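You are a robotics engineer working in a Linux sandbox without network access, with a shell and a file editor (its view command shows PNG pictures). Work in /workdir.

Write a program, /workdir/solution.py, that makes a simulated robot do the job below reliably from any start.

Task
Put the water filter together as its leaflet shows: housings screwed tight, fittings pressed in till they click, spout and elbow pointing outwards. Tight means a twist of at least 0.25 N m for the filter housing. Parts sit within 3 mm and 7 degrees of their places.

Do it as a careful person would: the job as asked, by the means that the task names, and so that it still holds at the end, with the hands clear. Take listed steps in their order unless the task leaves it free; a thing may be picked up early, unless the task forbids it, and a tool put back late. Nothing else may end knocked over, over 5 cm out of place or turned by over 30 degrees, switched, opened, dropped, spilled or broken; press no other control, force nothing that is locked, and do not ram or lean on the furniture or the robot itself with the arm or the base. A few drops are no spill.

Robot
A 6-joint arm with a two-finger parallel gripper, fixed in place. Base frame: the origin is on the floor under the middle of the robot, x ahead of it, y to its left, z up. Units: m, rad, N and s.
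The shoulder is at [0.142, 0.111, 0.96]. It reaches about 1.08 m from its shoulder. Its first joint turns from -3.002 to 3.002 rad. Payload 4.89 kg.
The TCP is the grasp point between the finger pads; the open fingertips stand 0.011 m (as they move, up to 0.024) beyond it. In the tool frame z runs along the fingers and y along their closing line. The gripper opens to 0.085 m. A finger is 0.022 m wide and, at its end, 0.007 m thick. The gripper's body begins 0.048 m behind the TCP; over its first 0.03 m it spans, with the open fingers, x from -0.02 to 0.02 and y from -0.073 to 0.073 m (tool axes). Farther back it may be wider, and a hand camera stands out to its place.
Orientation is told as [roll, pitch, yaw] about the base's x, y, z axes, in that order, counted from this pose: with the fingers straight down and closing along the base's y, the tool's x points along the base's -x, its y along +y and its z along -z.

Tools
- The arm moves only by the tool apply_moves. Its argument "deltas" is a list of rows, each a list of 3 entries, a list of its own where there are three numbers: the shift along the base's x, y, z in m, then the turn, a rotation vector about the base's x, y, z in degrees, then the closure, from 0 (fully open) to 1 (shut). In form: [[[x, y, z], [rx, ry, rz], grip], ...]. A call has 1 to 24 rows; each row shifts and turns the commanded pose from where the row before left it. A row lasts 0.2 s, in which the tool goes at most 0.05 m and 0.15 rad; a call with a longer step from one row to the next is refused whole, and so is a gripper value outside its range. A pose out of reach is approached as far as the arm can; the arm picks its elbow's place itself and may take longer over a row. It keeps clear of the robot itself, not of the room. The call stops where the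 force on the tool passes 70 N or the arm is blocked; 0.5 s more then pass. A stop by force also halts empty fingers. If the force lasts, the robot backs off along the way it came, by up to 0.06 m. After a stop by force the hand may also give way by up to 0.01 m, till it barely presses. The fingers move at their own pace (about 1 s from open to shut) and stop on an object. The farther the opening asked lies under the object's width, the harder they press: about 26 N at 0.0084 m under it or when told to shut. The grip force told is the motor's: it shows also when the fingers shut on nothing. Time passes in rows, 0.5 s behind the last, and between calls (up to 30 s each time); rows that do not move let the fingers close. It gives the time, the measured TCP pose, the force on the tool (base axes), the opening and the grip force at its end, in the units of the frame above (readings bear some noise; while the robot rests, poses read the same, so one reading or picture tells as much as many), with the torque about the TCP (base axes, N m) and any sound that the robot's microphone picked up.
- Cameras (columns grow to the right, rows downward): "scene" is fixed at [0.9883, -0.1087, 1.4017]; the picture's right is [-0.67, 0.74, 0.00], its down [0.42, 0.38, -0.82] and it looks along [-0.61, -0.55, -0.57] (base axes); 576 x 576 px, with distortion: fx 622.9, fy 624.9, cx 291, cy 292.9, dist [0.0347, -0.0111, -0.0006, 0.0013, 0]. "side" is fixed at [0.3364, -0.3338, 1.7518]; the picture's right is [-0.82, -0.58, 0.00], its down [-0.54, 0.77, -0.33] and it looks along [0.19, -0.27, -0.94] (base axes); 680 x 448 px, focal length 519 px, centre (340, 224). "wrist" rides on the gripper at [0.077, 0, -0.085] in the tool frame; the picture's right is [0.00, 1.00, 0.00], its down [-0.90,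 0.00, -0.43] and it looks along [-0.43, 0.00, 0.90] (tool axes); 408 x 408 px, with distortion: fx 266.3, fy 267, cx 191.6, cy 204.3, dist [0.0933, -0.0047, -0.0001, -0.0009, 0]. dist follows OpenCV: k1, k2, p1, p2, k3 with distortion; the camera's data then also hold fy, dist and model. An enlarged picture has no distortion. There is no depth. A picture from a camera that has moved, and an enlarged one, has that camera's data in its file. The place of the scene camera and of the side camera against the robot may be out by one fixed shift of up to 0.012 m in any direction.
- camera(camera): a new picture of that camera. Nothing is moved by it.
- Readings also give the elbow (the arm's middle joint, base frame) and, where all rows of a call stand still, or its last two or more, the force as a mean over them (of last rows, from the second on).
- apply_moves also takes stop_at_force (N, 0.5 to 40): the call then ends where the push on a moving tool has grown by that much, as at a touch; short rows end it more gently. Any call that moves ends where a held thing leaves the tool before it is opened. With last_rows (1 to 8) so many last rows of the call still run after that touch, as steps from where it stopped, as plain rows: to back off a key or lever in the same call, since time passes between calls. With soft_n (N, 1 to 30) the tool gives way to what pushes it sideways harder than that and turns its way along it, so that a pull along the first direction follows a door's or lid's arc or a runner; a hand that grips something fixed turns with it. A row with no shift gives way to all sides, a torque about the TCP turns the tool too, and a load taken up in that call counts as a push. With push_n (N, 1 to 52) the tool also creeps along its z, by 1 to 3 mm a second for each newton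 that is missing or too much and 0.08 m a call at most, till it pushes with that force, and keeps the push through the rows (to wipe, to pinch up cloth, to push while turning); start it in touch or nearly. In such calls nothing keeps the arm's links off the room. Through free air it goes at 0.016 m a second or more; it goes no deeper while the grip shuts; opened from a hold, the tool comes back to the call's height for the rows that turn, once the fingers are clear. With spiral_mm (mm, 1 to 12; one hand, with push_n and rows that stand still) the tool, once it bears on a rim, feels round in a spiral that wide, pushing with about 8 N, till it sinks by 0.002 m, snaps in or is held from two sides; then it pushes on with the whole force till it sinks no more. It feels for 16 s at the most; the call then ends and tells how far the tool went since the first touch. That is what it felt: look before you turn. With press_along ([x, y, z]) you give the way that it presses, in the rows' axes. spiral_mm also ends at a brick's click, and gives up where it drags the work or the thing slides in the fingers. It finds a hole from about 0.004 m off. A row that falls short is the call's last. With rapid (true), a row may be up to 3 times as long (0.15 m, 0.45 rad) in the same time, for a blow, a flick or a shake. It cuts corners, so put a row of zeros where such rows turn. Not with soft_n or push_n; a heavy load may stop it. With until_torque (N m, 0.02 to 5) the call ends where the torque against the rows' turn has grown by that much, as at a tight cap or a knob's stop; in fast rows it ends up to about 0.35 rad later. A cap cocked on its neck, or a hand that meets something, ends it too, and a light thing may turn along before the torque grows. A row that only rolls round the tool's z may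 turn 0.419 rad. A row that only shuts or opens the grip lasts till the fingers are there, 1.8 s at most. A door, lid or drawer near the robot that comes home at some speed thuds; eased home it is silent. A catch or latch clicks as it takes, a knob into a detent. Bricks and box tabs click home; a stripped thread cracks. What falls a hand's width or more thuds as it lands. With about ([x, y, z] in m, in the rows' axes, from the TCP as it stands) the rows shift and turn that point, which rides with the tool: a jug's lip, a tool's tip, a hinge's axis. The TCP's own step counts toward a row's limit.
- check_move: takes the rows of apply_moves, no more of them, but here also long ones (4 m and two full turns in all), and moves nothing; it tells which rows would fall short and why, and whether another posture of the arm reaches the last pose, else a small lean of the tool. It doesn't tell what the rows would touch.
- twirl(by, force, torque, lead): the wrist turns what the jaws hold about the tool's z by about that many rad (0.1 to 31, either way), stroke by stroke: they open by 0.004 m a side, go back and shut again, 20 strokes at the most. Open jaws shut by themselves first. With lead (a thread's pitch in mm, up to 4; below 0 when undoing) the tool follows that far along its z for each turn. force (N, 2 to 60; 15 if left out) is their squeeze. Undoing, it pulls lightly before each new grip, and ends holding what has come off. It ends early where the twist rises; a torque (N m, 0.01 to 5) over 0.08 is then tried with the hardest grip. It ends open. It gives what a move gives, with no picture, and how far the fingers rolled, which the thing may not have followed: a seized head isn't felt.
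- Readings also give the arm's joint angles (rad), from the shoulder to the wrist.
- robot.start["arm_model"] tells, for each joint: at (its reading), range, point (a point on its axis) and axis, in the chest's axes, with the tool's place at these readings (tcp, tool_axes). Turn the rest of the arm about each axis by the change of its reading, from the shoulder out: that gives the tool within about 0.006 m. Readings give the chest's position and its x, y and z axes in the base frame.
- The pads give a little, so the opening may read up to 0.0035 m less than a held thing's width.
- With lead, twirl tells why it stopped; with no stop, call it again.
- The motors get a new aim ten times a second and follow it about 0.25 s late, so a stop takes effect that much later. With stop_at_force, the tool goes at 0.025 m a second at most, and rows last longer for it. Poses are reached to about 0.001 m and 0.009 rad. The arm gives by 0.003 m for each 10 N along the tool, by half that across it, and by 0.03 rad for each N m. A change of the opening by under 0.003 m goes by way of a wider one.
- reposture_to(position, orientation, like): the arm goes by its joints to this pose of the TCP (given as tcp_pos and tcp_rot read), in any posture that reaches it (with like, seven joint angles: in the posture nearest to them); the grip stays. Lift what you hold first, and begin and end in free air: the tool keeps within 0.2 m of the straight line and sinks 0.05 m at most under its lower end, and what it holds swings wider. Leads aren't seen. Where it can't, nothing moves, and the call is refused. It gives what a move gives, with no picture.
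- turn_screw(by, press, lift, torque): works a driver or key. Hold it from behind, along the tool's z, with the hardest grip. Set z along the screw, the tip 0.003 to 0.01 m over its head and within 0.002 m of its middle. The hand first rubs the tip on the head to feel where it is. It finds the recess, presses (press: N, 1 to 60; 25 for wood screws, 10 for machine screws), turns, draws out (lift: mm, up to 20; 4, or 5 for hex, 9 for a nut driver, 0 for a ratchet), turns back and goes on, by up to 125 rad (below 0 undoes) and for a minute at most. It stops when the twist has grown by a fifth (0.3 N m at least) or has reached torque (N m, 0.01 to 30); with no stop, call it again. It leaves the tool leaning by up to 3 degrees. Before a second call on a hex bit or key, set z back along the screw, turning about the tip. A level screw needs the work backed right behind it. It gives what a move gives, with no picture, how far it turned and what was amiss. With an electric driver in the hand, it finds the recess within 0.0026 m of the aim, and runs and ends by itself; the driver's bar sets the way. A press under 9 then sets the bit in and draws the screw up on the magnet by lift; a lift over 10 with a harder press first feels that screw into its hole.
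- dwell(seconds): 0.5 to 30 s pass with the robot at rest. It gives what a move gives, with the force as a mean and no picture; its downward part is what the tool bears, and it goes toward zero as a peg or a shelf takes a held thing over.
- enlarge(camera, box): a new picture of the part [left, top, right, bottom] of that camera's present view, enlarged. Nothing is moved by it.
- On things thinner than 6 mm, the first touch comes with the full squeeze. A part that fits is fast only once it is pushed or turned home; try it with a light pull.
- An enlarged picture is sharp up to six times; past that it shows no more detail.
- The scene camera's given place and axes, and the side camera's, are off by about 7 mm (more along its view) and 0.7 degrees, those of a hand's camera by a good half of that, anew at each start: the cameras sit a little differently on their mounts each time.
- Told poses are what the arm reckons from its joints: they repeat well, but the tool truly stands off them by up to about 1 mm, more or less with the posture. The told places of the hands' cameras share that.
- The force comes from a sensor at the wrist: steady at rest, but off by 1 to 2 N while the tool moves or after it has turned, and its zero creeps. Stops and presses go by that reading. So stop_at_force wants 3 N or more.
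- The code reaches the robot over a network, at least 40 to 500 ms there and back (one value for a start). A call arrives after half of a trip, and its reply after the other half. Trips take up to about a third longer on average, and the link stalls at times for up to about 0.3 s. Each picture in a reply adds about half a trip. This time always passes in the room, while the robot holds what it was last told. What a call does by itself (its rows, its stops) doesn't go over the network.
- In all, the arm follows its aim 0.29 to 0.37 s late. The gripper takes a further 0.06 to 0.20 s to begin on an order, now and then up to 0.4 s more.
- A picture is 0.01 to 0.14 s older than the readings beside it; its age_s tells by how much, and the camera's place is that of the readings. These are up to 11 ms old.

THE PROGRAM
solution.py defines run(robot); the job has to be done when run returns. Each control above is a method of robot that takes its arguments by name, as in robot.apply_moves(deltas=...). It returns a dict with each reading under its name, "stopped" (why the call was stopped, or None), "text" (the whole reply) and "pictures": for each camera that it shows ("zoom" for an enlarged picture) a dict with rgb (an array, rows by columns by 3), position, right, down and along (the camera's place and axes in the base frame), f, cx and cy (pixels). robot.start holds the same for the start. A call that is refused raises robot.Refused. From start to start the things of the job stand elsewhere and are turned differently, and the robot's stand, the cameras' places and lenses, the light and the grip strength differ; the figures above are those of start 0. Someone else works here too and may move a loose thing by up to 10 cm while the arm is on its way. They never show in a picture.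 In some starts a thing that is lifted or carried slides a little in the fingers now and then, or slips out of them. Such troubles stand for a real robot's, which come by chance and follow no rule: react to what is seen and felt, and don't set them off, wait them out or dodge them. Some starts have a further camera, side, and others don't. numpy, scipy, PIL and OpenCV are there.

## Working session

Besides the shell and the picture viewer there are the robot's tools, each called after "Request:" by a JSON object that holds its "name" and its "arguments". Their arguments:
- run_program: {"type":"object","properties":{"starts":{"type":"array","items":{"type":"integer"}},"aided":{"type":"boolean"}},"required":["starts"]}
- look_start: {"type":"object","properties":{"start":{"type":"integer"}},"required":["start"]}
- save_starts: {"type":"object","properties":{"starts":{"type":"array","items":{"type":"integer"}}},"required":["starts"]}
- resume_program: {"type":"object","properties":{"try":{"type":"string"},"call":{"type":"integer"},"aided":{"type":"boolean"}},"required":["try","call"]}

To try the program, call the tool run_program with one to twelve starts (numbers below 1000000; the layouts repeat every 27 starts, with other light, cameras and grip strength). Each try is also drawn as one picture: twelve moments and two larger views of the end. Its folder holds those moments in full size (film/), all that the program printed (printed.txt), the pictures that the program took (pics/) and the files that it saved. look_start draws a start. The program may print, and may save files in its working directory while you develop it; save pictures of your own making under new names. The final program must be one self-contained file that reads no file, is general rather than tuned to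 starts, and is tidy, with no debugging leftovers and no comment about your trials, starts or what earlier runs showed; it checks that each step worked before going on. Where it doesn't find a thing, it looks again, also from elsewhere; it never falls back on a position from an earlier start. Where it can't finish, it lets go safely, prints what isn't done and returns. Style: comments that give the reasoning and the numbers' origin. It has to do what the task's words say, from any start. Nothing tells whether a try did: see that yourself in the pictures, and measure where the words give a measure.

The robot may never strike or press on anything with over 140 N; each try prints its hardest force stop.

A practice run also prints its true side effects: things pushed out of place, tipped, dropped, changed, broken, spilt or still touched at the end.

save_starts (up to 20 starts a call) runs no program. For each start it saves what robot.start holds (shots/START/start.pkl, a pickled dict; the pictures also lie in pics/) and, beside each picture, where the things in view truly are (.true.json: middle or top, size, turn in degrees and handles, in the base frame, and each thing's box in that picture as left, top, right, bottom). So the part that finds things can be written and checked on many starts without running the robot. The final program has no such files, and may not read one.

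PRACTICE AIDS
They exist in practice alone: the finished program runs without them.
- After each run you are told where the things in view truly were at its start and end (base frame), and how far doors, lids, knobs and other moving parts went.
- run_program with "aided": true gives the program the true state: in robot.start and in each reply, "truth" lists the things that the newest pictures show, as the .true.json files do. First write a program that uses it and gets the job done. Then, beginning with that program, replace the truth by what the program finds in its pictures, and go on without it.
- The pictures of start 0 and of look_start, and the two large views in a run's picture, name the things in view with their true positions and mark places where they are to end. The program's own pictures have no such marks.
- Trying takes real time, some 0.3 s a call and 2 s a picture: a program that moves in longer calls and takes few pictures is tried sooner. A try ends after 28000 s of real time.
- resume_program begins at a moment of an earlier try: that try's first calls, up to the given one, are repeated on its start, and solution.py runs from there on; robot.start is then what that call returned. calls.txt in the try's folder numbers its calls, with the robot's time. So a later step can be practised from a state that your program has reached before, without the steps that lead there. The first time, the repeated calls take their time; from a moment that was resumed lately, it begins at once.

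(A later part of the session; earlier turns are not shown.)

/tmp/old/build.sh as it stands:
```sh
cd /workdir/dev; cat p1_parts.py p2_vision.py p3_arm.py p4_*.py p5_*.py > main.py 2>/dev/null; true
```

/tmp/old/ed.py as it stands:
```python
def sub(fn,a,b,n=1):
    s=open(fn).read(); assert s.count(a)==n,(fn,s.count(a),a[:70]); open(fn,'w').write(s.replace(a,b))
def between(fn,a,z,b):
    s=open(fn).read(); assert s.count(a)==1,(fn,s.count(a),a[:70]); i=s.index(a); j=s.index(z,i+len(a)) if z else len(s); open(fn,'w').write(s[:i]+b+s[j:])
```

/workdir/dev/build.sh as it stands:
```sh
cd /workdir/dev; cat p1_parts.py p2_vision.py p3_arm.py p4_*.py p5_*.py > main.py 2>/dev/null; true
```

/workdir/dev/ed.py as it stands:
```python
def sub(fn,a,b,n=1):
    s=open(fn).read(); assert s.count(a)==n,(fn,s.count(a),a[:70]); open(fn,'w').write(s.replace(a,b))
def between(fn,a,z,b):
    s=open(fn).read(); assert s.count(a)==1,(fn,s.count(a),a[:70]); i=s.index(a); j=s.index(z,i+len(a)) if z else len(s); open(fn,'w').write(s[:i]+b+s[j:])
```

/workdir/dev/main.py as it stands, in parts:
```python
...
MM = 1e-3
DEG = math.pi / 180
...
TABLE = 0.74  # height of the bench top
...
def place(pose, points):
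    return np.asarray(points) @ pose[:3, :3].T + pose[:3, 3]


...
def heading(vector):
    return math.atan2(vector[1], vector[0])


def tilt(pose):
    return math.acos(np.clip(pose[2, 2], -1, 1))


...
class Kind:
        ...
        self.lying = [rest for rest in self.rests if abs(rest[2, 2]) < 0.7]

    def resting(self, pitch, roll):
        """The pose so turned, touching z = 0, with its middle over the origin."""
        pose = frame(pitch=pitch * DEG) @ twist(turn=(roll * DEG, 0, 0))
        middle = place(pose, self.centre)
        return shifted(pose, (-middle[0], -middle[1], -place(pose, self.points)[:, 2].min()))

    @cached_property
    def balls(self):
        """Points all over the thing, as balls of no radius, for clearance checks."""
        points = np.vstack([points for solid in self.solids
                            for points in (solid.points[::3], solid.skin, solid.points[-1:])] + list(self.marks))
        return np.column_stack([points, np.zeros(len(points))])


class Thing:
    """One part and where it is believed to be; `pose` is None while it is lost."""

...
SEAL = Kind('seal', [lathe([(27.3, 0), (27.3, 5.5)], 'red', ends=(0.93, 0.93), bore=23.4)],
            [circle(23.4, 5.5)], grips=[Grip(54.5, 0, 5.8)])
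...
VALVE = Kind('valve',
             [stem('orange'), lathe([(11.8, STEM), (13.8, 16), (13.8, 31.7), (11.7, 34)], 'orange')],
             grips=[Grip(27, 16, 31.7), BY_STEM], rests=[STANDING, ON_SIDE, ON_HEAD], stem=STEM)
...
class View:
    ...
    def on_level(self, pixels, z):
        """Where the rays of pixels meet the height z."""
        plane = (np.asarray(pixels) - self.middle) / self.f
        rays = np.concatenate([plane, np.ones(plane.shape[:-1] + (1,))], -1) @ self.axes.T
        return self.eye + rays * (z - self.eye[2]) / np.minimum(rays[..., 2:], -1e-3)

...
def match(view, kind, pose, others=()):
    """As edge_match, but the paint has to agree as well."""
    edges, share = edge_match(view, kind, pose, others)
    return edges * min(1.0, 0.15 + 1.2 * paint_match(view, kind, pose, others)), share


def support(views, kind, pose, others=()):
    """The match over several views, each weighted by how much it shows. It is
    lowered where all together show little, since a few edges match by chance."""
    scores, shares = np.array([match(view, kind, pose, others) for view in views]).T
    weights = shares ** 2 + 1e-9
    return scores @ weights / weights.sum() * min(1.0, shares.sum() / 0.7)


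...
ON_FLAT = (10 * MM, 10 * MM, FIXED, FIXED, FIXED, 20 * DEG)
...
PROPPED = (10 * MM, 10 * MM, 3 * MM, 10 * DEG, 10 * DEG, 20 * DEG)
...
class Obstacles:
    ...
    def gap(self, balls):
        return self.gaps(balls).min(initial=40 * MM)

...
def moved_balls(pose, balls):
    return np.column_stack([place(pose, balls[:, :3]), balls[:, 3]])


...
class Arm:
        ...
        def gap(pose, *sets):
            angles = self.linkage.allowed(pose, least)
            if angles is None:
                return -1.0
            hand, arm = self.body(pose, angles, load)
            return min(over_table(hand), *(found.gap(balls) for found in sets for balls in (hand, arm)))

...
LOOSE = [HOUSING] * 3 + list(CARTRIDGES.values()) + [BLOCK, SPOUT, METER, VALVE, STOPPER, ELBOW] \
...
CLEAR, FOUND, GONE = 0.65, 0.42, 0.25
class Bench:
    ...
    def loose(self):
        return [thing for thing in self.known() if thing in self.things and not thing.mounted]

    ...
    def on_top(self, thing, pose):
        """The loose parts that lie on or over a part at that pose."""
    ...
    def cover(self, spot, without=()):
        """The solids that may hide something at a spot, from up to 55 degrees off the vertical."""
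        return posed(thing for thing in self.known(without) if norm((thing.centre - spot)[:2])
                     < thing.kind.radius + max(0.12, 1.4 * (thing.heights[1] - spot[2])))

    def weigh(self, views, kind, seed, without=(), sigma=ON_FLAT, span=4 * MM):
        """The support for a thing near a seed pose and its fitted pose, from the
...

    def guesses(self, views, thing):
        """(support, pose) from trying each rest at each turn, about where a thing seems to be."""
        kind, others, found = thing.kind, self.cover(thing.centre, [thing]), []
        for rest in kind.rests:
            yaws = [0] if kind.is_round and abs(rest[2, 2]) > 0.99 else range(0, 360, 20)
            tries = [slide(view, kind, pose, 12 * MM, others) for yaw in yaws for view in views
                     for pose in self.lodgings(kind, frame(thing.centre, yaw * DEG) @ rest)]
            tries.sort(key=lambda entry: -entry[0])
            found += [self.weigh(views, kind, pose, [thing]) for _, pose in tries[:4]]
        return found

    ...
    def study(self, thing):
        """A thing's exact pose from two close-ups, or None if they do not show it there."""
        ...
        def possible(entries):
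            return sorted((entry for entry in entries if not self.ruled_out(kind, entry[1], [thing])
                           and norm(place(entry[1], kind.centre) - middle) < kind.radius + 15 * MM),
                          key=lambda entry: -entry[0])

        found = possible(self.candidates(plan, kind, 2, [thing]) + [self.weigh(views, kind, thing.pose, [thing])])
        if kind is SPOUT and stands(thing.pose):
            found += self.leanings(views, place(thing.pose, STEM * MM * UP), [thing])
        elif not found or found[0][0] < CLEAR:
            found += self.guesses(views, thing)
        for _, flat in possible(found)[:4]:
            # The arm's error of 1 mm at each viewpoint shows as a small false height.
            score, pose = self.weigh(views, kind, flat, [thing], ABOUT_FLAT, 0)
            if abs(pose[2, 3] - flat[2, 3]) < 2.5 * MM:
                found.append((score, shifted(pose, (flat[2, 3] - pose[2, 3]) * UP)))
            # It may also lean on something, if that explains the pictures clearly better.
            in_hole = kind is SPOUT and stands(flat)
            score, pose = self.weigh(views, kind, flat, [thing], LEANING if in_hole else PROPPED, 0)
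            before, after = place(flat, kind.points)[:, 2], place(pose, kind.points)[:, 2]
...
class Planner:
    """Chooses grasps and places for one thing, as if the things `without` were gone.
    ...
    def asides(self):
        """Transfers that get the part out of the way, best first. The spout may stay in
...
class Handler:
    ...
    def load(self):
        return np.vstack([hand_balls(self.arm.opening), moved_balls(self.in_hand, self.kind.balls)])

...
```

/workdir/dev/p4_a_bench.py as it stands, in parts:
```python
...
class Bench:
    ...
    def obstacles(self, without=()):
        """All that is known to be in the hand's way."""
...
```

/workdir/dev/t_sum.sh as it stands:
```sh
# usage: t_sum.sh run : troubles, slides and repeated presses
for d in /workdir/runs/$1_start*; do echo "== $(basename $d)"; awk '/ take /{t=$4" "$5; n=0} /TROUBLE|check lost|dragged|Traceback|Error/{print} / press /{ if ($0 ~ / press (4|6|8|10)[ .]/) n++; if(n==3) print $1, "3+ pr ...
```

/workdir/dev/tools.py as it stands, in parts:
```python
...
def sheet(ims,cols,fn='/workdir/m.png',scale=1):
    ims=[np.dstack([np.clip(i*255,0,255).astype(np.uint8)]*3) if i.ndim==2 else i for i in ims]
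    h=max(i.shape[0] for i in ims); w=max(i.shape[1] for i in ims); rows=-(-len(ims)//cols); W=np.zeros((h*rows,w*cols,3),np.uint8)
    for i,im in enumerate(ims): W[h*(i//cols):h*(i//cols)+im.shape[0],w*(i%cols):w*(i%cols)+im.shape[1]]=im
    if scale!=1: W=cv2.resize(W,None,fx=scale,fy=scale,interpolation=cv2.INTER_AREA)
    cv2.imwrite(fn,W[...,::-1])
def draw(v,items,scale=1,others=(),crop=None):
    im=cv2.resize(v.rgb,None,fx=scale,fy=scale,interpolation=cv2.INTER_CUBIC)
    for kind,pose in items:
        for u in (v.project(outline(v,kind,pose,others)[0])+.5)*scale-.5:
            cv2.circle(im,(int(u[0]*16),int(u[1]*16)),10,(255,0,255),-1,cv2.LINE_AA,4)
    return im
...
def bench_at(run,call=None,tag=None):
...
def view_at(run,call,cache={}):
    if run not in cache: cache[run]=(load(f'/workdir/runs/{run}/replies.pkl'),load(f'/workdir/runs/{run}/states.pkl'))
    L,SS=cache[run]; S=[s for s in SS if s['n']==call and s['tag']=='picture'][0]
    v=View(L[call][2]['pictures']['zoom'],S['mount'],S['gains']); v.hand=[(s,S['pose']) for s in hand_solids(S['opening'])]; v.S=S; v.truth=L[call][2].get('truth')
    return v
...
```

```bash
cd /workdir/runs; sed 's/  */ /g' 035_start71/log.txt | grep -v "INIT \(hous\|bung\|.* cart\)" | awk '!/watch|sight|press|hover/' | cut -c1-150; cat ../dev/d1.txt | cut -c1-200
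```

```text
 47 87 study spout True best 0.84 moved[0.4 -0.2 -1.8]
 47 87 search; lost: []
 62 116 search; lost: []
 62 116 mount [2.1 -1.4 -5.6] leaflet [-34.0 424.0]
 62 116 INIT filter base [537.8 480.9 771.0]err[0.8 -1.1 -0.0] tilt 0/0
 62 116 INIT spout block [733.5 687.2 755.0]
 62 116 INIT spout [736.9 651.4 846.8]
 62 116 INIT valve [684.3 412.1 757.0]
 62 116 INIT flush stopper [467.2 270.0 756.0]err[1.2 -0.0 -0.0] tilt 0/0
 62 116 INIT inlet elbow [387.8 198.1 749.4]err[0.8 -0.9 0.4] tilt 90/90
 62 116 INIT seal [705.8 278.8 742.8]err[0.8 -1.2 -0.2] tilt 0/0
 62 116 INIT seal [670.7 405.8 742.8]err[0.7 -1.2 -0.2] tilt 0/0
 62 116 INIT seal [701.9 499.8 742.8]err[0.9 -1.2 -0.2] tilt 0/0
 66 131 study seal True best 0.94 moved[-0.6 -0.3 0.0]err[0.3 -1.5 -0.2] tilt 0/0
 66 131 take seal cost 1.6 0,0,0,0 lean 0,0 play 0.006 -> ('filter base', '[-88.0 27.0 28.0]')
 84 162 inspect ok best 0.96 err[1.0 -1.2 -0.3] tilt 0/0
 84 162 MOUNT seal True real 267
 88 172 study seal True best 0.90 moved[-0.2 0.2 0.0]err[0.6 -1.0 -0.2] tilt 0/0
 88 172 take seal cost 1.6 0,0,0,0 lean 0,0 play 0.006 -> ('filter base', '[0.0 27.0 28.0]')
 106 206 inspect ok best 0.94 err[0.7 -1.1 -0.3] tilt 0/0
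 106 206 MOUNT seal True real 308
 111 220 study seal True best 0.89 moved[-0.3 0.1 -0.0]err[0.4 -1.1 -0.2] tilt 0/0
 116 231 study valve False best 0.51 [684.3 412.1 757.0]
 116 231 TROUBLE in advance the valve is not where it was
 130 252 study valve True best 0.51 moved[3.4 0.4 -0.0]
 130 252 search; lost: []
 134 262 base best 0.83 [0.1 -0.2] -0.0 err[0.9 -1.3 -0.0] tilt 0/0
 138 272 study seal True best 0.91 moved[-0.1 0.1 -0.0]err[0.3 -1.0 -0.3] tilt 0/0
 143 281 study valve False best 0.48 [685.3 413.0 757.0]
 143 281 TROUBLE in advance the valve is not where it was
 157 303 study valve True best 0.55 moved[1.8 0.9 0.0]
 157 303 search; lost: []
 161 312 base best 0.83 [-0.2 0.1] 0.0 err[0.7 -1.1 -0.0] tilt 0/0
 165 322 study seal True best 0.92 moved[0.1 -0.2 0.0]err[0.4 -1.2 -0.2] tilt 0/0
 170 332 study valve False best 0.56 [684.5 413.0 757.0]
 170 332 TROUBLE in advance the valve is not where it was
 184 353 study valve True best 0.50 moved[1.5 -5.5 -3.2]
 184 353 search; lost: []
 188 363 base best 0.87 [0.3 -0.2] 0.0 err[1.0 -1.3 -0.0] tilt 0/0
 192 372 study seal True best 0.88 moved[0.1 0.0 -0.0]err[0.5 -1.2 -0.2] tilt 0/0
 197 382 study valve False best 0.50 [683.3 407.1 753.8]
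 197 382 TROUBLE in advance the valve is not where it was
 197 382 MOUNT seal False real 458
FAIL spout sd13 L15 rack[-243  306] d1.01 h0.75 tilt92 found no way to take it 5s
spout 13 of 14 54s
OK   elbow sd11 L13 rack[-70  84] d0.70 h0.94 tilt180 shove elbo1(6) elbo1(3) 5s
elbow 14 of 14 61s
FAIL housing sd12 L14 rack[59 56] d0.64 h-1.03 tilt90 found no way to take it 26s
housing 13 of 14 74s
OK   bung sd11 L13 rack[230 109] d0.51 h0.54 tilt62 hous0(0) shove bung0(5) 76s
OK   bung sd19 L31 rack[ 55 239] d0.72 h0.66 tilt62 shove shove hous0(0) bung0(4) 45s
OK   bung sd24 L36 rack[-161  146] d0.58 h-0.41 tilt62 shove bung26(2) bung0(2) 49s
bung 14 of 14 232s
meter 14 of 14 60s
```

```bash
cd /workdir/dev; cat t_pics.py; cat > x.py <<'E'
from tools import *
run='035_start71'
SS=load(f'/workdir/runs/{run}/states.pkl'); print([(s['n'],s.get('caller')) for s in SS if s['tag']=='picture' and 107<s['n']<135])
ims=[]
for n in [s['n'] for s in SS if s['tag']=='picture' and s.get('caller')=='look' and (112<s['n']<=116 or 126<s['n']<=130 or 139<s['n']<=143)]:
    v=view_at(run,n); b=bench_at(run,n); t=[t for t in b.things if t.kind is VALVE][0]
    ims.append(cv2.resize(draw(v,[(VALVE,t.pose)] if t.pose is not None else []),(400,400)))
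sheet(ims,3)
E
python x.py
```

```text
"""t_pics.py run call call ... : the pictures with believed outlines"""
from tools import *
run=sys.argv[1]; ims=[]
for c in sys.argv[2:]:
    plain=c.endswith('p'); c=int(c.rstrip('p'))
    calls=[s['n'] for s in load(f'/workdir/runs/{run}/states.pkl') if s['tag']=='picture']; c=min(calls,key=lambda n:abs(n-c))
    v=view_at(run,c); S=v.S; kinds=[BASE,RACK,RODS]+LOOSE; items=[]
    for i,(k,p) in enumerate(zip(kinds,S['poses'])):
        if i==S['held']: p=S['pose']@S['in_hand']
        if p is not None and not plain: items.append((k,p))
    im=draw(v,items); im=cv2.resize(im,(440,440),interpolation=cv2.INTER_AREA); cv2.putText(im,'%d %s'%(c,S['caller']),(4,14),0,.5,(0,255,0)); ims.append(im)
sheet(ims,3)
[(108, 'look'), (111, 'look'), (113, 'look'), (116, 'look'), (121, 'look'), (126, 'look'), (128, 'look'), (130, 'look'), (132, 'look'), (134, 'look')]
```

View /workdir/m.png

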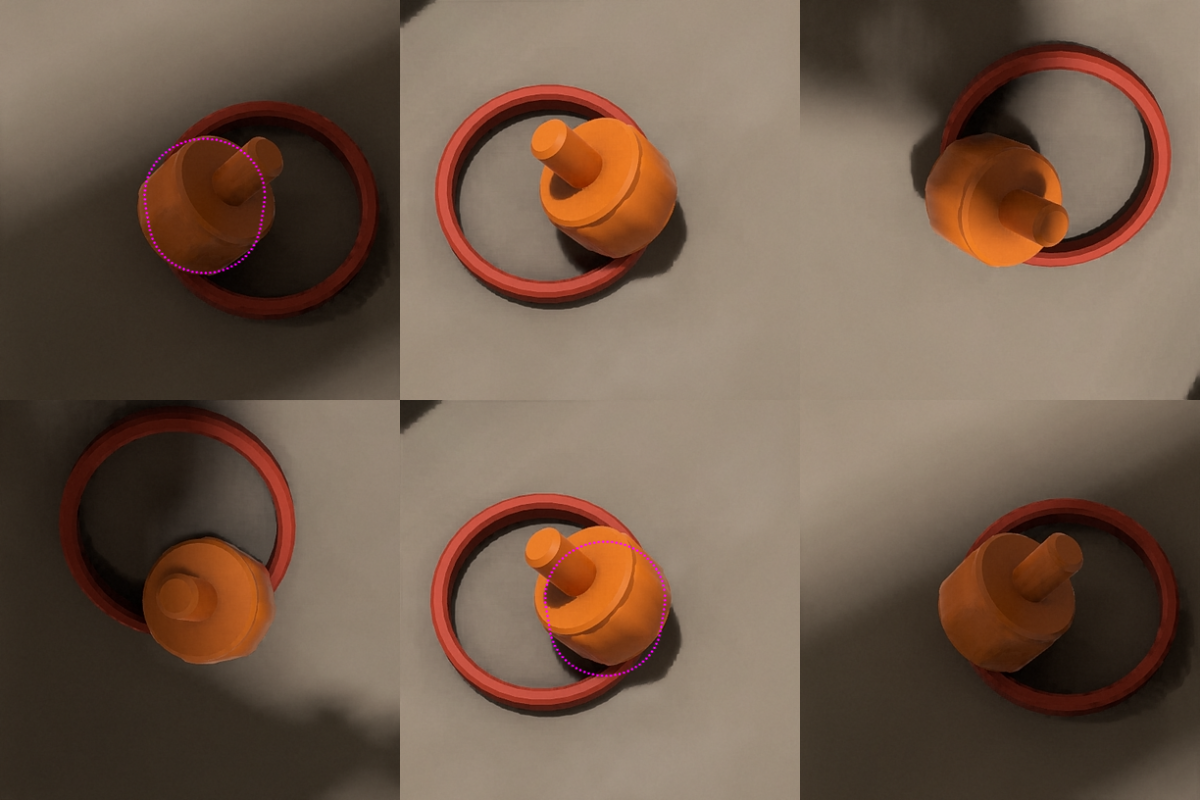

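```bash
cd /workdir/dev; python - <<'E'
from ed import *
sub('p1_parts.py','''    @cached_property
    def balls(self):''','''    @cached_property
    def tipped(self):
        """The rests of a small part with one edge up on a seal, which tips it by 10 to 30 degrees."""
        tips = ((20, 0), (-20, 0)) + ((0, 20), (0, -20)) * (not self.is_round)
        return [self.resting(pitch + forwards, roll + sideways) for pitch, roll in self.attitudes
                for forwards, sideways in tips
                if self.radius < 40 * MM and (0 < pitch + forwards < 180 or not self.is_round)]

    @cached_property
    def balls(self):''')
sub('p4_a_bench.py','''    def guesses(self, views, thing):
        """(support, pose) from trying each rest at each turn, about where a thing seems to be."""
        kind, others, found = thing.kind, self.cover(thing.centre, [thing]), []
        for rest in kind.rests:''','''    def guesses(self, views, thing, rests, sigma):
        """(support, pose) from trying these rests at each turn, about where a thing seems to be."""
        kind, others, found = thing.kind, self.cover(thing.centre, [thing]), []
        for rest in rests:''')
sub('p4_a_bench.py','found += [self.weigh(views, kind, pose, [thing]) for _, pose in tries[:4]]','found += [self.weigh(views, kind, pose, [thing], sigma) for _, pose in tries[:4]]')
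sub('p4_a_bench.py','''        elif not found or found[0][0] < CLEAR:
            found += self.guesses(views, thing)
''','''        else:
            for rests, sigma, doubt in ((kind.rests, ON_FLAT, 0.0), (kind.tipped, PROPPED, 0.06)):
                if not found or found[0][0] < CLEAR:
                    found = possible(found + [(score - doubt, pose)
                                              for score, pose in self.guesses(views, thing, rests, sigma)])
''')
E
sh build.sh; cat > x.py <<'E'
from tools import *
import main
run='035_start71'; ims=[]
for a,c in ((113,116),(128,130),(140,143),(167,170),(194,197)):
    SS=load(f'/workdir/runs/{run}/states.pkl'); calls=[s['n'] for s in SS if s['tag']=='picture' and a-1<=s['n']<=c][-2:]
    V=[view_at(run,n) for n in calls]; b=bench_at(run,calls[0]); t=[t for t in b.things if t.kind is VALVE][0]
    if t.pose is None: t=Thing(VALVE,[t for t in bench_at(run,113).things if t.kind is VALVE][0].pose)
    it=iter(V); b.look=lambda *a,**k:next(it); T=time.time(); p=b.study(t)
    print(calls,p is not None and ((place(p,VALVE.centre)*1e3).round(1),round(tilt(p)/DEG),round(heading(p[:3,2])/DEG),'low %.1f'%((place(p,VALVE.points)[:,2].min()-TABLE)*1e3),'%.2f'%support(V,VALVE,p,b.cover(t.centre,[t]))),'%.1fs'%(time.time()-T))
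    ims.append(cv2.resize(draw(V[1],[(VALVE,p)] if p is not None else []),(300,300)))
t=[t for t in b.things if t.kind is VALVE][0]; t.pose=p; T=time.time()
print([(round(m.cost,1),m.hold.family,m.seat.offset[:3,3].round(3),round(tilt(m.target.pose)/DEG)) for m in Planner(b,t).asides()[:3]],time.time()-T)
s=[x for x in b.loose() if x.kind is SEAL and norm(x.centre-t.centre)<.05][0]; print([x.kind.name for x in b.on_top(s,s.pose)])
sheet(ims,5)
E
OMP_NUM_THREADS=1 python x.py
```

```text
[113, 116] (array([680.6, 412.3, 761.3]), 150, 26, 'low 0.7', '0.69') 1.5s
[128, 130] (array([680.8, 411.9, 760.2]), 157, 22, 'low -0.0', '0.62') 1.6s
[140, 143] (array([681. , 412.5, 760.7]), 156, 14, 'low 0.4', '0.61') 1.7s
[167, 170] (array([682.1, 411.9, 761.7]), 160, 43, 'low 1.7', '0.60') 1.7s
[194, 197] (array([680.4, 412. , 761.1]), 148, 29, 'low 0.5', '0.73') 1.6s
[(np.float64(1.2), (0, 0, -150, np.float64(-0.004)), array([-0.07 ,  0.29 ,  0.034]), 180), (np.float64(1.2), (0, 0, -150, np.float64(-0.004)), array([-0.07 ,  0.29 ,  0.034]), 180), (np.float64(1.2), (0, 0, -150, np.float64(-0.004)), array([-0.07 ,  0.29 ,  0.034]), 180)] 6.2074055671691895
['valve']
```

View /workdir/m.png

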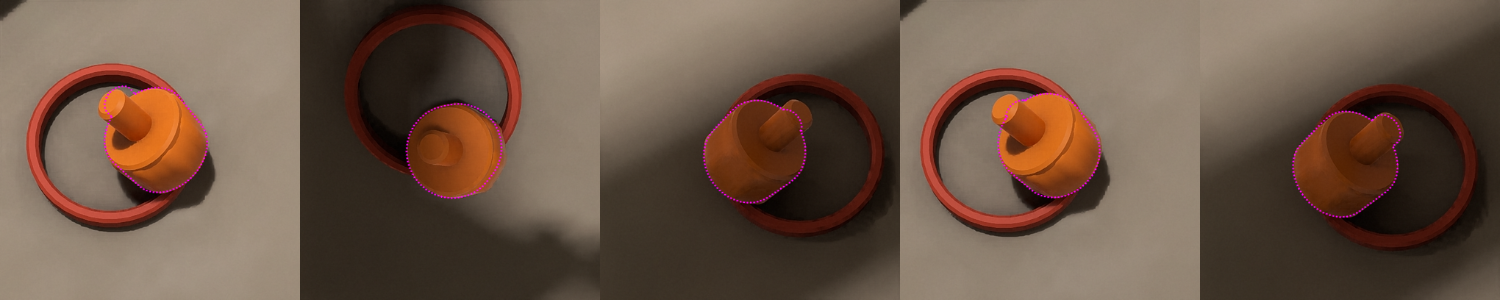

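```bash
cd /workdir/dev; python - <<'E'
from ed import *
between('p1_parts.py','''        """The rests of a small part with one edge up''','''        return [self.resting(pitch + forwards''','''        """The rests of a small part with one edge up on a seal, which tips it by 10 to 40 degrees."""
        tips = [(tip, 0) for tip in (15, -15, 35, -35)]
        tips += [] if self.is_round else [tip[::-1] for tip in tips]
''')
E
sed -n '/def tipped/,/def balls/p' p1_parts.py; sh build.sh;OMP_NUM_THREADS=1 python x.py
```

```text
    def tipped(self):
        """The rests of a small part with one edge up on a seal, which tips it by 10 to 40 degrees."""
        tips = [(tip, 0) for tip in (15, -15, 35, -35)]
        tips += [] if self.is_round else [tip[::-1] for tip in tips]
        return [self.resting(pitch + forwards, roll + sideways) for pitch, roll in self.attitudes
                for forwards, sideways in tips
                if self.radius < 40 * MM and (0 < pitch + forwards < 180 or not self.is_round)]

    @cached_property
    def balls(self):
[113, 116] (array([680.3, 411.7, 760.8]), 145, 32, 'low 0.2', '0.79') 2.2s
[128, 130] (array([680. , 411.6, 760.6]), 145, 29, 'low 0.0', '0.84') 2.2s
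[140, 143] (array([680.3, 411.5, 760.9]), 146, 32, 'low 0.3', '0.74') 2.0s
[167, 170] (array([680.2, 411.6, 760.6]), 146, 31, 'low 0.0', '0.70') 2.0s
[194, 197] (array([680.2, 411.7, 760.9]), 145, 32, 'low 0.3', '0.79') 2.0s
[(np.float64(1.3), (0, 0, -150, np.float64(-0.004)), array([-0.07 ,  0.29 ,  0.034]), 180), (np.float64(1.3), (0, 0, -150, np.float64(-0.004)), array([-0.07 ,  0.29 ,  0.034]), 180), (np.float64(1.3), (0, 0, -150, np.float64(-0.004)), array([-0.07 ,  0.29 ,  0.034]), 180)] 6.181481838226318
['valve']
```

View /workdir/m.png

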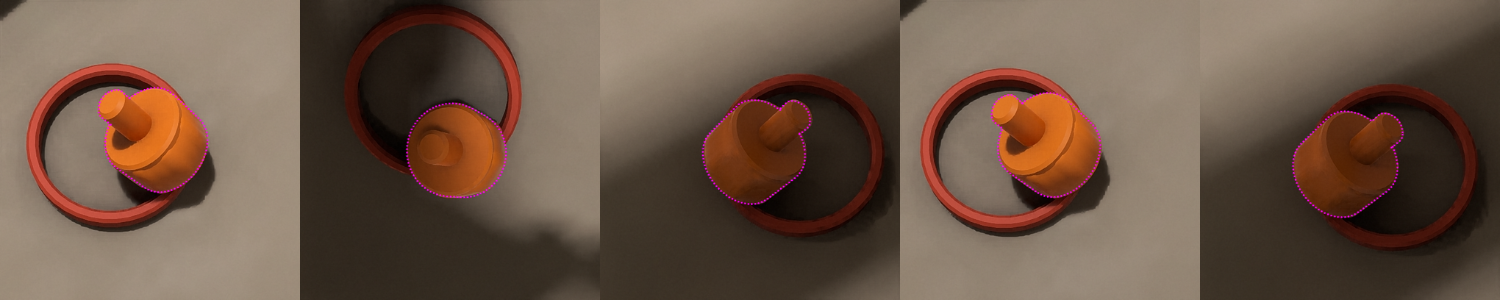

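```bash
cd /workdir/dev; cat > t_restudy.py <<'E'
from tools import *
import main,glob,re,tools
NAMES={'valve':'valve spindle','seal':'housing seal','bung':'cartridge bung'}
tot=low=0
for d in sorted(sum((glob.glob(f'/workdir/runs/{r}_start*') for r in sys.argv[1:]),[])):
    run=d.split('/')[-1]; SS=load(d+'/states.pkl'); P=[s['n'] for s in SS if s['tag']=='picture']
    for l in open(d+'/log.txt'):
        m=re.match(r' *(\d+) +\d+ study (.*) (True|False) best ([\d.]+)',l)
        if not m: continue
        n,name,ok,best=int(m[1]),m[2],m[3],float(m[4]); kind=[k for k in LOOSE if k.name==name][0]
        if kind.radius>.04: continue
        tot+=1
        if best>.72: continue
        calls=[c for c in P if c<=n][-2:]; V=[view_at(run,c) for c in calls]; b=bench_at(run,calls[0])
        aim=V[0].on_level(V[0].size/2,TABLE+.012); c=[t for t in b.things if t.kind is kind and t.pose is not None and norm((t.centre-aim)[:2])<.03]
        if not c: continue
        t=c[0]; res=[]; low+=1
        for tipped in (False,True):
            keep=kind.tipped; kind.tipped=keep if tipped else []
            it=iter(V); b.look=lambda *a,**k:next(it); res.append(b.study(t)); kind.tipped=keep
        if (res[0] is None)!=(res[1] is None) or res[0] is not None and not np.allclose(*res,atol=1e-4):
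            T=[x for x in (V[1].truth or []) if x['name']==NAMES.get(name,name)]; tr=min(T,key=lambda x:norm(x['centre']-t.centre)) if T else None
            print(run,n,name,[None if p is None else (round(tilt(p)/DEG),'%.2f'%support(V,kind,p,b.cover(t.centre,[t])),tr and round(1e3*norm(place(p,kind.centre)-tr['centre']),1)) for p in res],'true tilt',tr and tr['tilt'],flush=True)
    view_at.__defaults__[0].clear()
print(tot,low)
E
OMP_NUM_THREADS=1 timeout 560 python t_restudy.py 035 033 028 > d1.txt 2>&1 & OMP_NUM_THREADS=1 timeout 560 python t_restudy.py 034 030 029 > d2.txt 2>&1; wait; cat d1.txt d2.txt | sed 's/np.float64//g'
```

```text
033_start23 114 inlet elbow [(91, '0.65', (0.8)), (91, '0.73', (0.8))] true tilt 90
033_start44 117 valve [(180, '0.42', None), (145, '0.73', None)] true tilt None
033_start47 511 inlet elbow [(90, '0.55', (0.8)), (91, '0.65', (1.2))] true tilt 90
033_start47 533 inlet elbow [(90, '0.61', (1.0)), (89, '0.71', (1.0))] true tilt 90
033_start49 325 inlet elbow [None, (70, '0.74', (1.4))] true tilt 68
033_start50 113 inlet elbow [(90, '0.59', (2.5)), (90, '0.76', (1.9))] true tilt 90
035_start71 116 valve [None, (145, '0.79', None)] true tilt None
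035_start71 143 valve [None, (146, '0.74', None)] true tilt None
035_start71 170 valve [None, (146, '0.70', None)] true tilt None
035_start71 197 valve [None, (145, '0.79', None)] true tilt None
035_start74 670 inlet elbow [(90, '0.60', (0.9)), (90, '0.67', (0.8))] true tilt 90
035_start76 114 inlet elbow [(72, '0.70', (0.3)), (68, '0.70', (0.4))] true tilt 68
035_start77 113 inlet elbow [(90, '0.46', (1.7)), (91, '0.72', (1.6))] true tilt 90
369 23
029_start42 500 inlet elbow [(90, '0.47', (0.8)), (168, '0.56', (16.0))] true tilt 90
029_start57 592 inlet elbow [(90, '0.47', (1.4)), (90, '0.67', (1.7))] true tilt 90
034_start47 456 inlet elbow [(89, '0.65', (1.3)), (80, '0.65', (1.1))] true tilt 90
034_start49 148 inlet elbow [(78, '0.55', (1.7)), (70, '0.68', (1.3))] true tilt 68
034_start69 222 bung [None, (130, '0.43', (94.9))] true tilt 0
371 14
```

```bash
cd /workdir/dev; python - <<'E'
from ed import *
between('p4_a_bench.py','''        else:
            for rests, sigma, doubt''','''        for _, flat in possible(found)[:4]:''','''        elif not found or found[0][0] < CLEAR:
            found = possible(found + self.guesses(views, thing, kind.rests, ON_FLAT))
            if not found or found[0][0] < CLEAR:  # a tipped pose has to be clear, and borne by something
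                found += [(score, pose) for score, pose in self.guesses(views, thing, kind.tipped, PROPPED)
                          if score > CLEAR and self.obstacles([thing]).gap(moved_balls(pose, kind.balls)) < 4 * MM]
''')
E
sh build.sh; OMP_NUM_THREADS=1 timeout 560 python t_restudy.py 035 033 028 > d1.txt 2>&1 & OMP_NUM_THREADS=1 timeout 560 python t_restudy.py 034 030 029 > d2.txt 2>&1; wait; cat d1.txt d2.txt | sed 's/np.float64//g'; sh t_sum.sh 035 | grep -v "valve is not"
```

```text
033_start23 114 inlet elbow [(91, '0.65', (0.8)), (91, '0.73', (0.8))] true tilt 90
033_start44 117 valve [(180, '0.42', None), (145, '0.73', None)] true tilt None
033_start49 325 inlet elbow [None, (70, '0.74', (1.4))] true tilt 68
033_start50 113 inlet elbow [(90, '0.59', (2.5)), (90, '0.76', (1.9))] true tilt 90
035_start71 116 valve [None, (145, '0.79', None)] true tilt None
035_start71 143 valve [None, (146, '0.74', None)] true tilt None
035_start71 170 valve [None, (146, '0.69', None)] true tilt None
035_start71 197 valve [None, (145, '0.79', None)] true tilt None
035_start76 114 inlet elbow [(72, '0.70', (0.3)), (68, '0.70', (0.4))] true tilt 68
035_start77 113 inlet elbow [(90, '0.46', (1.7)), (91, '0.72', (1.6))] true tilt 90
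369 23
034_start49 148 inlet elbow [(78, '0.55', (1.7)), (70, '0.68', (1.3))] true tilt 68
371 14
== 035_start70
 484 1174 watch best 0.86 slid [-1.7 0.2 -4.6] [0.4 0.6 2.9] open 35.6 err[-0.1 0.5 -1.8] tilt 1/1
== 035_start71
== 035_start72
 166 373 TROUBLE in bring stopped in row 8: the held thing left the tool; the commanded pose is now the measured one
 313 700 TROUBLE in bring stopped in row 11: the held thing left the tool; the commanded pose is now the measured one
 530 1373 watch best 0.85 slid [-1.4 0.6 -4.5] [0.5 0.7 3.0] open 35.9 err[-0.4 1.0 -2.0] tilt 1/0
== 035_start73
118 3+ presses inlet elbow
 528 1219 watch best 0.84 slid [0.5 -0.5 -3.8] [-0.5 -0.2 0.7] open 12.0 
== 035_start74
 76 140 TROUBLE in bring stopped in row 20: the held thing left the tool; the commanded pose is now the measured one
 127 229 check lost ['seal']
 127 229 TROUBLE in take a seal seems to have moved
 430 917 TROUBLE in bring stopped in row 8: the held thing left the tool; the commanded pose is now the measured one
518 3+ presses housing cost
 525 1052 watch best 0.84 slid [0.7 -0.2 -4.4] [0.6 1.3 0.1] open 56.0 err[-0.1 -0.5 1.2] tilt 1/0
 526 1052 TROUBLE in line_up it has slid too far in the fingers
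574 3+ presses housing cost
== 035_start75
 309 572 check lost ['bung']
 309 572 TROUBLE in take a bung seems to have moved
== 035_start76
== 035_start77
 491 1286 watch best 0.89 slid [0.2 1.5 -3.9] [-0.1 -0.1 1.8] open 35.5 err[1.4 0.9 -1.4] tilt 0/1
 518 1359 watch best 0.67 slid [1.0 -0.6 -3.2] [-0.3 -1.1 0.5] open 11.5 
```

```bash
cd /workdir/runs; f(){ awk -v a=$2 -v b=$3 '$1>=a && $1<=b' $1/log.txt | sed 's/  */ /g' | cut -c1-150; echo; }; f 035_start74 430 585 | grep -v sight
```

```text
 430 917 TROUBLE in bring stopped in row 8: the held thing left the tool; the commanded pose is now the measured one
 445 939 study housing False best 0.43 [77.8 -525.0 768.6]
 445 939 search; lost: ['housing']
 479 978 study housing True best 0.83 moved[-0.3 -0.3 -0.0]err[-0.6 0.5 0.6] tilt 90/90
 479 978 search; lost: []
 483 986 base best 0.77 [0.2 0.1] -0.0 err[-0.2 0.3 -0.0] tilt 0/0
 487 994 study housing True best 0.82 moved[0.3 0.3 -0.0]err[-0.3 0.8 0.6] tilt 90/90
 487 994 take housing cost 3.9 2,0,-75,-4 lean 15,75 play 0.006 -> ('filter base', '[88.0 27.0 41.0]')
 496 1011 hover [2.1 -1.2] open 56.0/55.6 settle [0.0 0.4 0.1] [0.0 -0.3 -0.3] score 0.67 err[1.9 -0.9 0.7] tilt 90/90
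 500 1020 watch best 0.90 slid [0.0 0.0 0.0] [0.0 0.0 0.0] open 56.0 err[-0.9 0.4 1.7] tilt 0/0
 505 1029 watch best 0.86 slid [0.0 0.0 0.0] [0.0 0.0 0.0] open 56.0 err[-1.4 0.4 1.9] tilt 0/0
 508 1033 press 4 left [0.7 0.3 7.9] F [1.3 -0.5 -0.4] []
 510 1035 watch best 0.87 slid [0.0 0.0 0.0] [0.0 0.0 0.0] open 56.0 err[-1.2 -0.4 1.8] tilt 1/0
 513 1039 press 4 left [0.3 0.6 6.8] F [-0.5 0.2 -0.3] []
 515 1041 watch best 0.88 slid [0.4 -0.2 -0.0] [0.4 0.6 -0.8] open 56.0 err[-0.6 -0.1 2.5] tilt 1/0
 518 1045 press 4 left [-0.1 0.8 9.0] F [0.5 -0.6 -0.3] []
 520 1047 watch best 0.86 slid [0.0 0.0 0.0] [0.0 0.0 0.0] open 56.0 err[-0.9 0.2 2.3] tilt 0/1
 523 1051 press 4 left [-0.2 1.0 6.5] F [0.4 -0.2 1.0] []
 525 1052 watch best 0.84 slid [0.7 -0.2 -4.4] [0.6 1.3 0.1] open 56.0 err[-0.1 -0.5 1.2] tilt 1/0
 526 1052 TROUBLE in line_up it has slid too far in the fingers
 530 1062 watch best 0.91 slid [0.0 0.0 0.0] [0.0 0.0 0.0] open 56.0 err[1.8 -0.3 -0.3] tilt 90/88
 532 1066 press 4.0 left [0.1 1.4 0.8] F [0.0 0.0 -0.4] []
 539 1082 base best 0.69 [-0.4 -0.5] 0.1 err[-0.6 -0.2 -0.0] tilt 0/0
 543 1090 study housing True best 0.80 moved[-1.2 5.1 0.0]err[0.5 0.9 0.6] tilt 90/90
 543 1090 take housing cost 3.6 2,0,75,4 lean 15,75 play 0.006 -> ('filter base', '[88.0 27.0 41.0]')
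 552 1106 hover [0.2 -0.7] open 55.5/55.6 settle [0.2 -0.3 -0.1] [0.0 0.2 0.4] score 0.88 err[0.9 -0.3 0.5] tilt 90/90
 556 1114 watch best 0.84 slid [0.0 0.0 0.0] [0.0 0.0 0.0] open 55.5 err[-0.5 -0.6 0.1] tilt 0/0
 561 1124 watch best 0.84 slid [0.0 0.0 0.0] [0.0 0.0 0.0] open 55.5 err[-1.1 -0.8 0.9] tilt 0/0
 564 1128 press 4 left [0.2 0.5 7.6] F [-0.6 0.1 -0.7] []
 566 1130 watch best 0.84 slid [0.0 0.0 0.0] [0.0 0.0 0.0] open 55.5 err[-1.2 -0.8 0.2] tilt 0/0
 569 1134 press 4 left [-0.0 0.5 5.3] F [-0.6 1.2 -1.5] []
 571 1136 watch best 0.83 slid [0.0 0.0 0.0] [0.0 0.0 0.0] open 55.5 err[-0.4 -0.9 0.7] tilt 0/0
 574 1140 press 4 left [0.6 0.7 8.4] F [0.1 0.5 0.6] []
 576 1141 watch best 0.82 slid [0.0 0.0 0.0] [0.0 0.0 0.0] open 55.5 err[-1.3 -0.4 0.8] tilt 0/0
 579 1146 press 4 left [0.5 0.8 1.5] F [0.3 -0.1 1.4] []
 581 1151 take housing cost 0.0 0,0,0,0 lean 0,0 play 0.006 -> ('filter base', '[88.0 27.0 41.0]')
```

```bash
cd /workdir/dev; OMP_NUM_THREADS=1 timeout 570 python t_drop.py 100 70 housing > d1.txt 2>&1 & OMP_NUM_THREADS=1 timeout 570 python t_drop.py 100 50 cartridge spout > d2.txt 2>&1; wait; cut -c1-150 d1.txt d2.txt; cat t_map.py | head -30 | cut -c1-200
```

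```text
OK   housing sd117 L36 rack[128 216] d0.62 h-0.91 tilt90 shove hous2(2) hous0(2) hous0(0) 11s
OK   housing sd120 L39 rack[ 48 254] d0.72 h0.62 tilt90 shove shove shove hous0(4) hous0(0) 56s
OK   housing sd149 L37 rack[ 13 352] d0.92 h-1.16 tilt90 shove hous0(2) hous0(2) hous0(0) 3s
OK   housing sd152 L40 rack[183 178] d0.59 h0.55 tilt90 shove hous0(3) hous0(0) 17s
OK   housing sd157 L2 rack[105  62] d0.62 h-1.10 tilt90 shove hous2(4) hous0(0) 4s
OK   housing sd160 L6 rack[51 52] d0.59 h-0.97 tilt90 shove shove shove shove shove shove shove shove shove hous0(3) hous0(0) 19s
housing 70 of 70 137s
FAIL cartridge sd106 L15 rack[-278  277] d1.01 h0.80 tilt90 found no way to take it 24s
OK   cartridge sd114 L33 rack[-92  44] d0.68 h-0.79 tilt90 shove shove shove shove shove shove shove shove shove cart0(2) cart0(2) 56s
FAIL cartridge sd131 L8 rack[-243  356] d0.98 h0.78 tilt90 found no way to take it 20s
OK   cartridge sd142 L30 rack[-300  248] d0.97 h-0.79 tilt90 shove cart1(4) 3s
FAIL cartridge sd145 L33 rack[-311  348] d1.05 h-0.85 tilt90 found no way to take it 7s
OK   cartridge sd146 L34 rack[-192  204] d0.83 h-0.88 tilt90 shove cart2(3) cart0(3) 16s
cartridge 47 of 50 149s
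spout 50 of 50 154s
"""t_map.py scene : top view of the believed scene in the rack's frame"""
from t_plan import *
def top(b,scale=.85):
    im=np.full((int(560*scale),int(900*scale),3),255,np.uint8); R=inv(b.rack.pose)
    px=lambda p:((place(R,p)[...,:2]*1e3*(1,-1)+(520,470))*scale)
    for t in b.known():
        for s in t.kind.solids:
            cv2.polylines(im,[cv2.convexHull(px(place(t.pose,s.points)).astype(np.int32))],True,(0,0,0) if not t.mounted else (0,150,0))
        if t.kind.grips: cv2.putText(im,t.kind.name.split()[-1][:4],tuple(px(t.centre).astype(int).tolist()),0,.35,(200,0,0))
    s=px(b.arm.linkage.shoulder); cv2.putText(im,'shoulder at %d,%d'%tuple(place(R,b.arm.linkage.shoulder)[:2]*1e3),(5,12),0,.4,(0,0,255))
    return im
if __name__=='__main__': sheet([top(bench_of(int(n))) for n in sys.argv[1:]],2)
```

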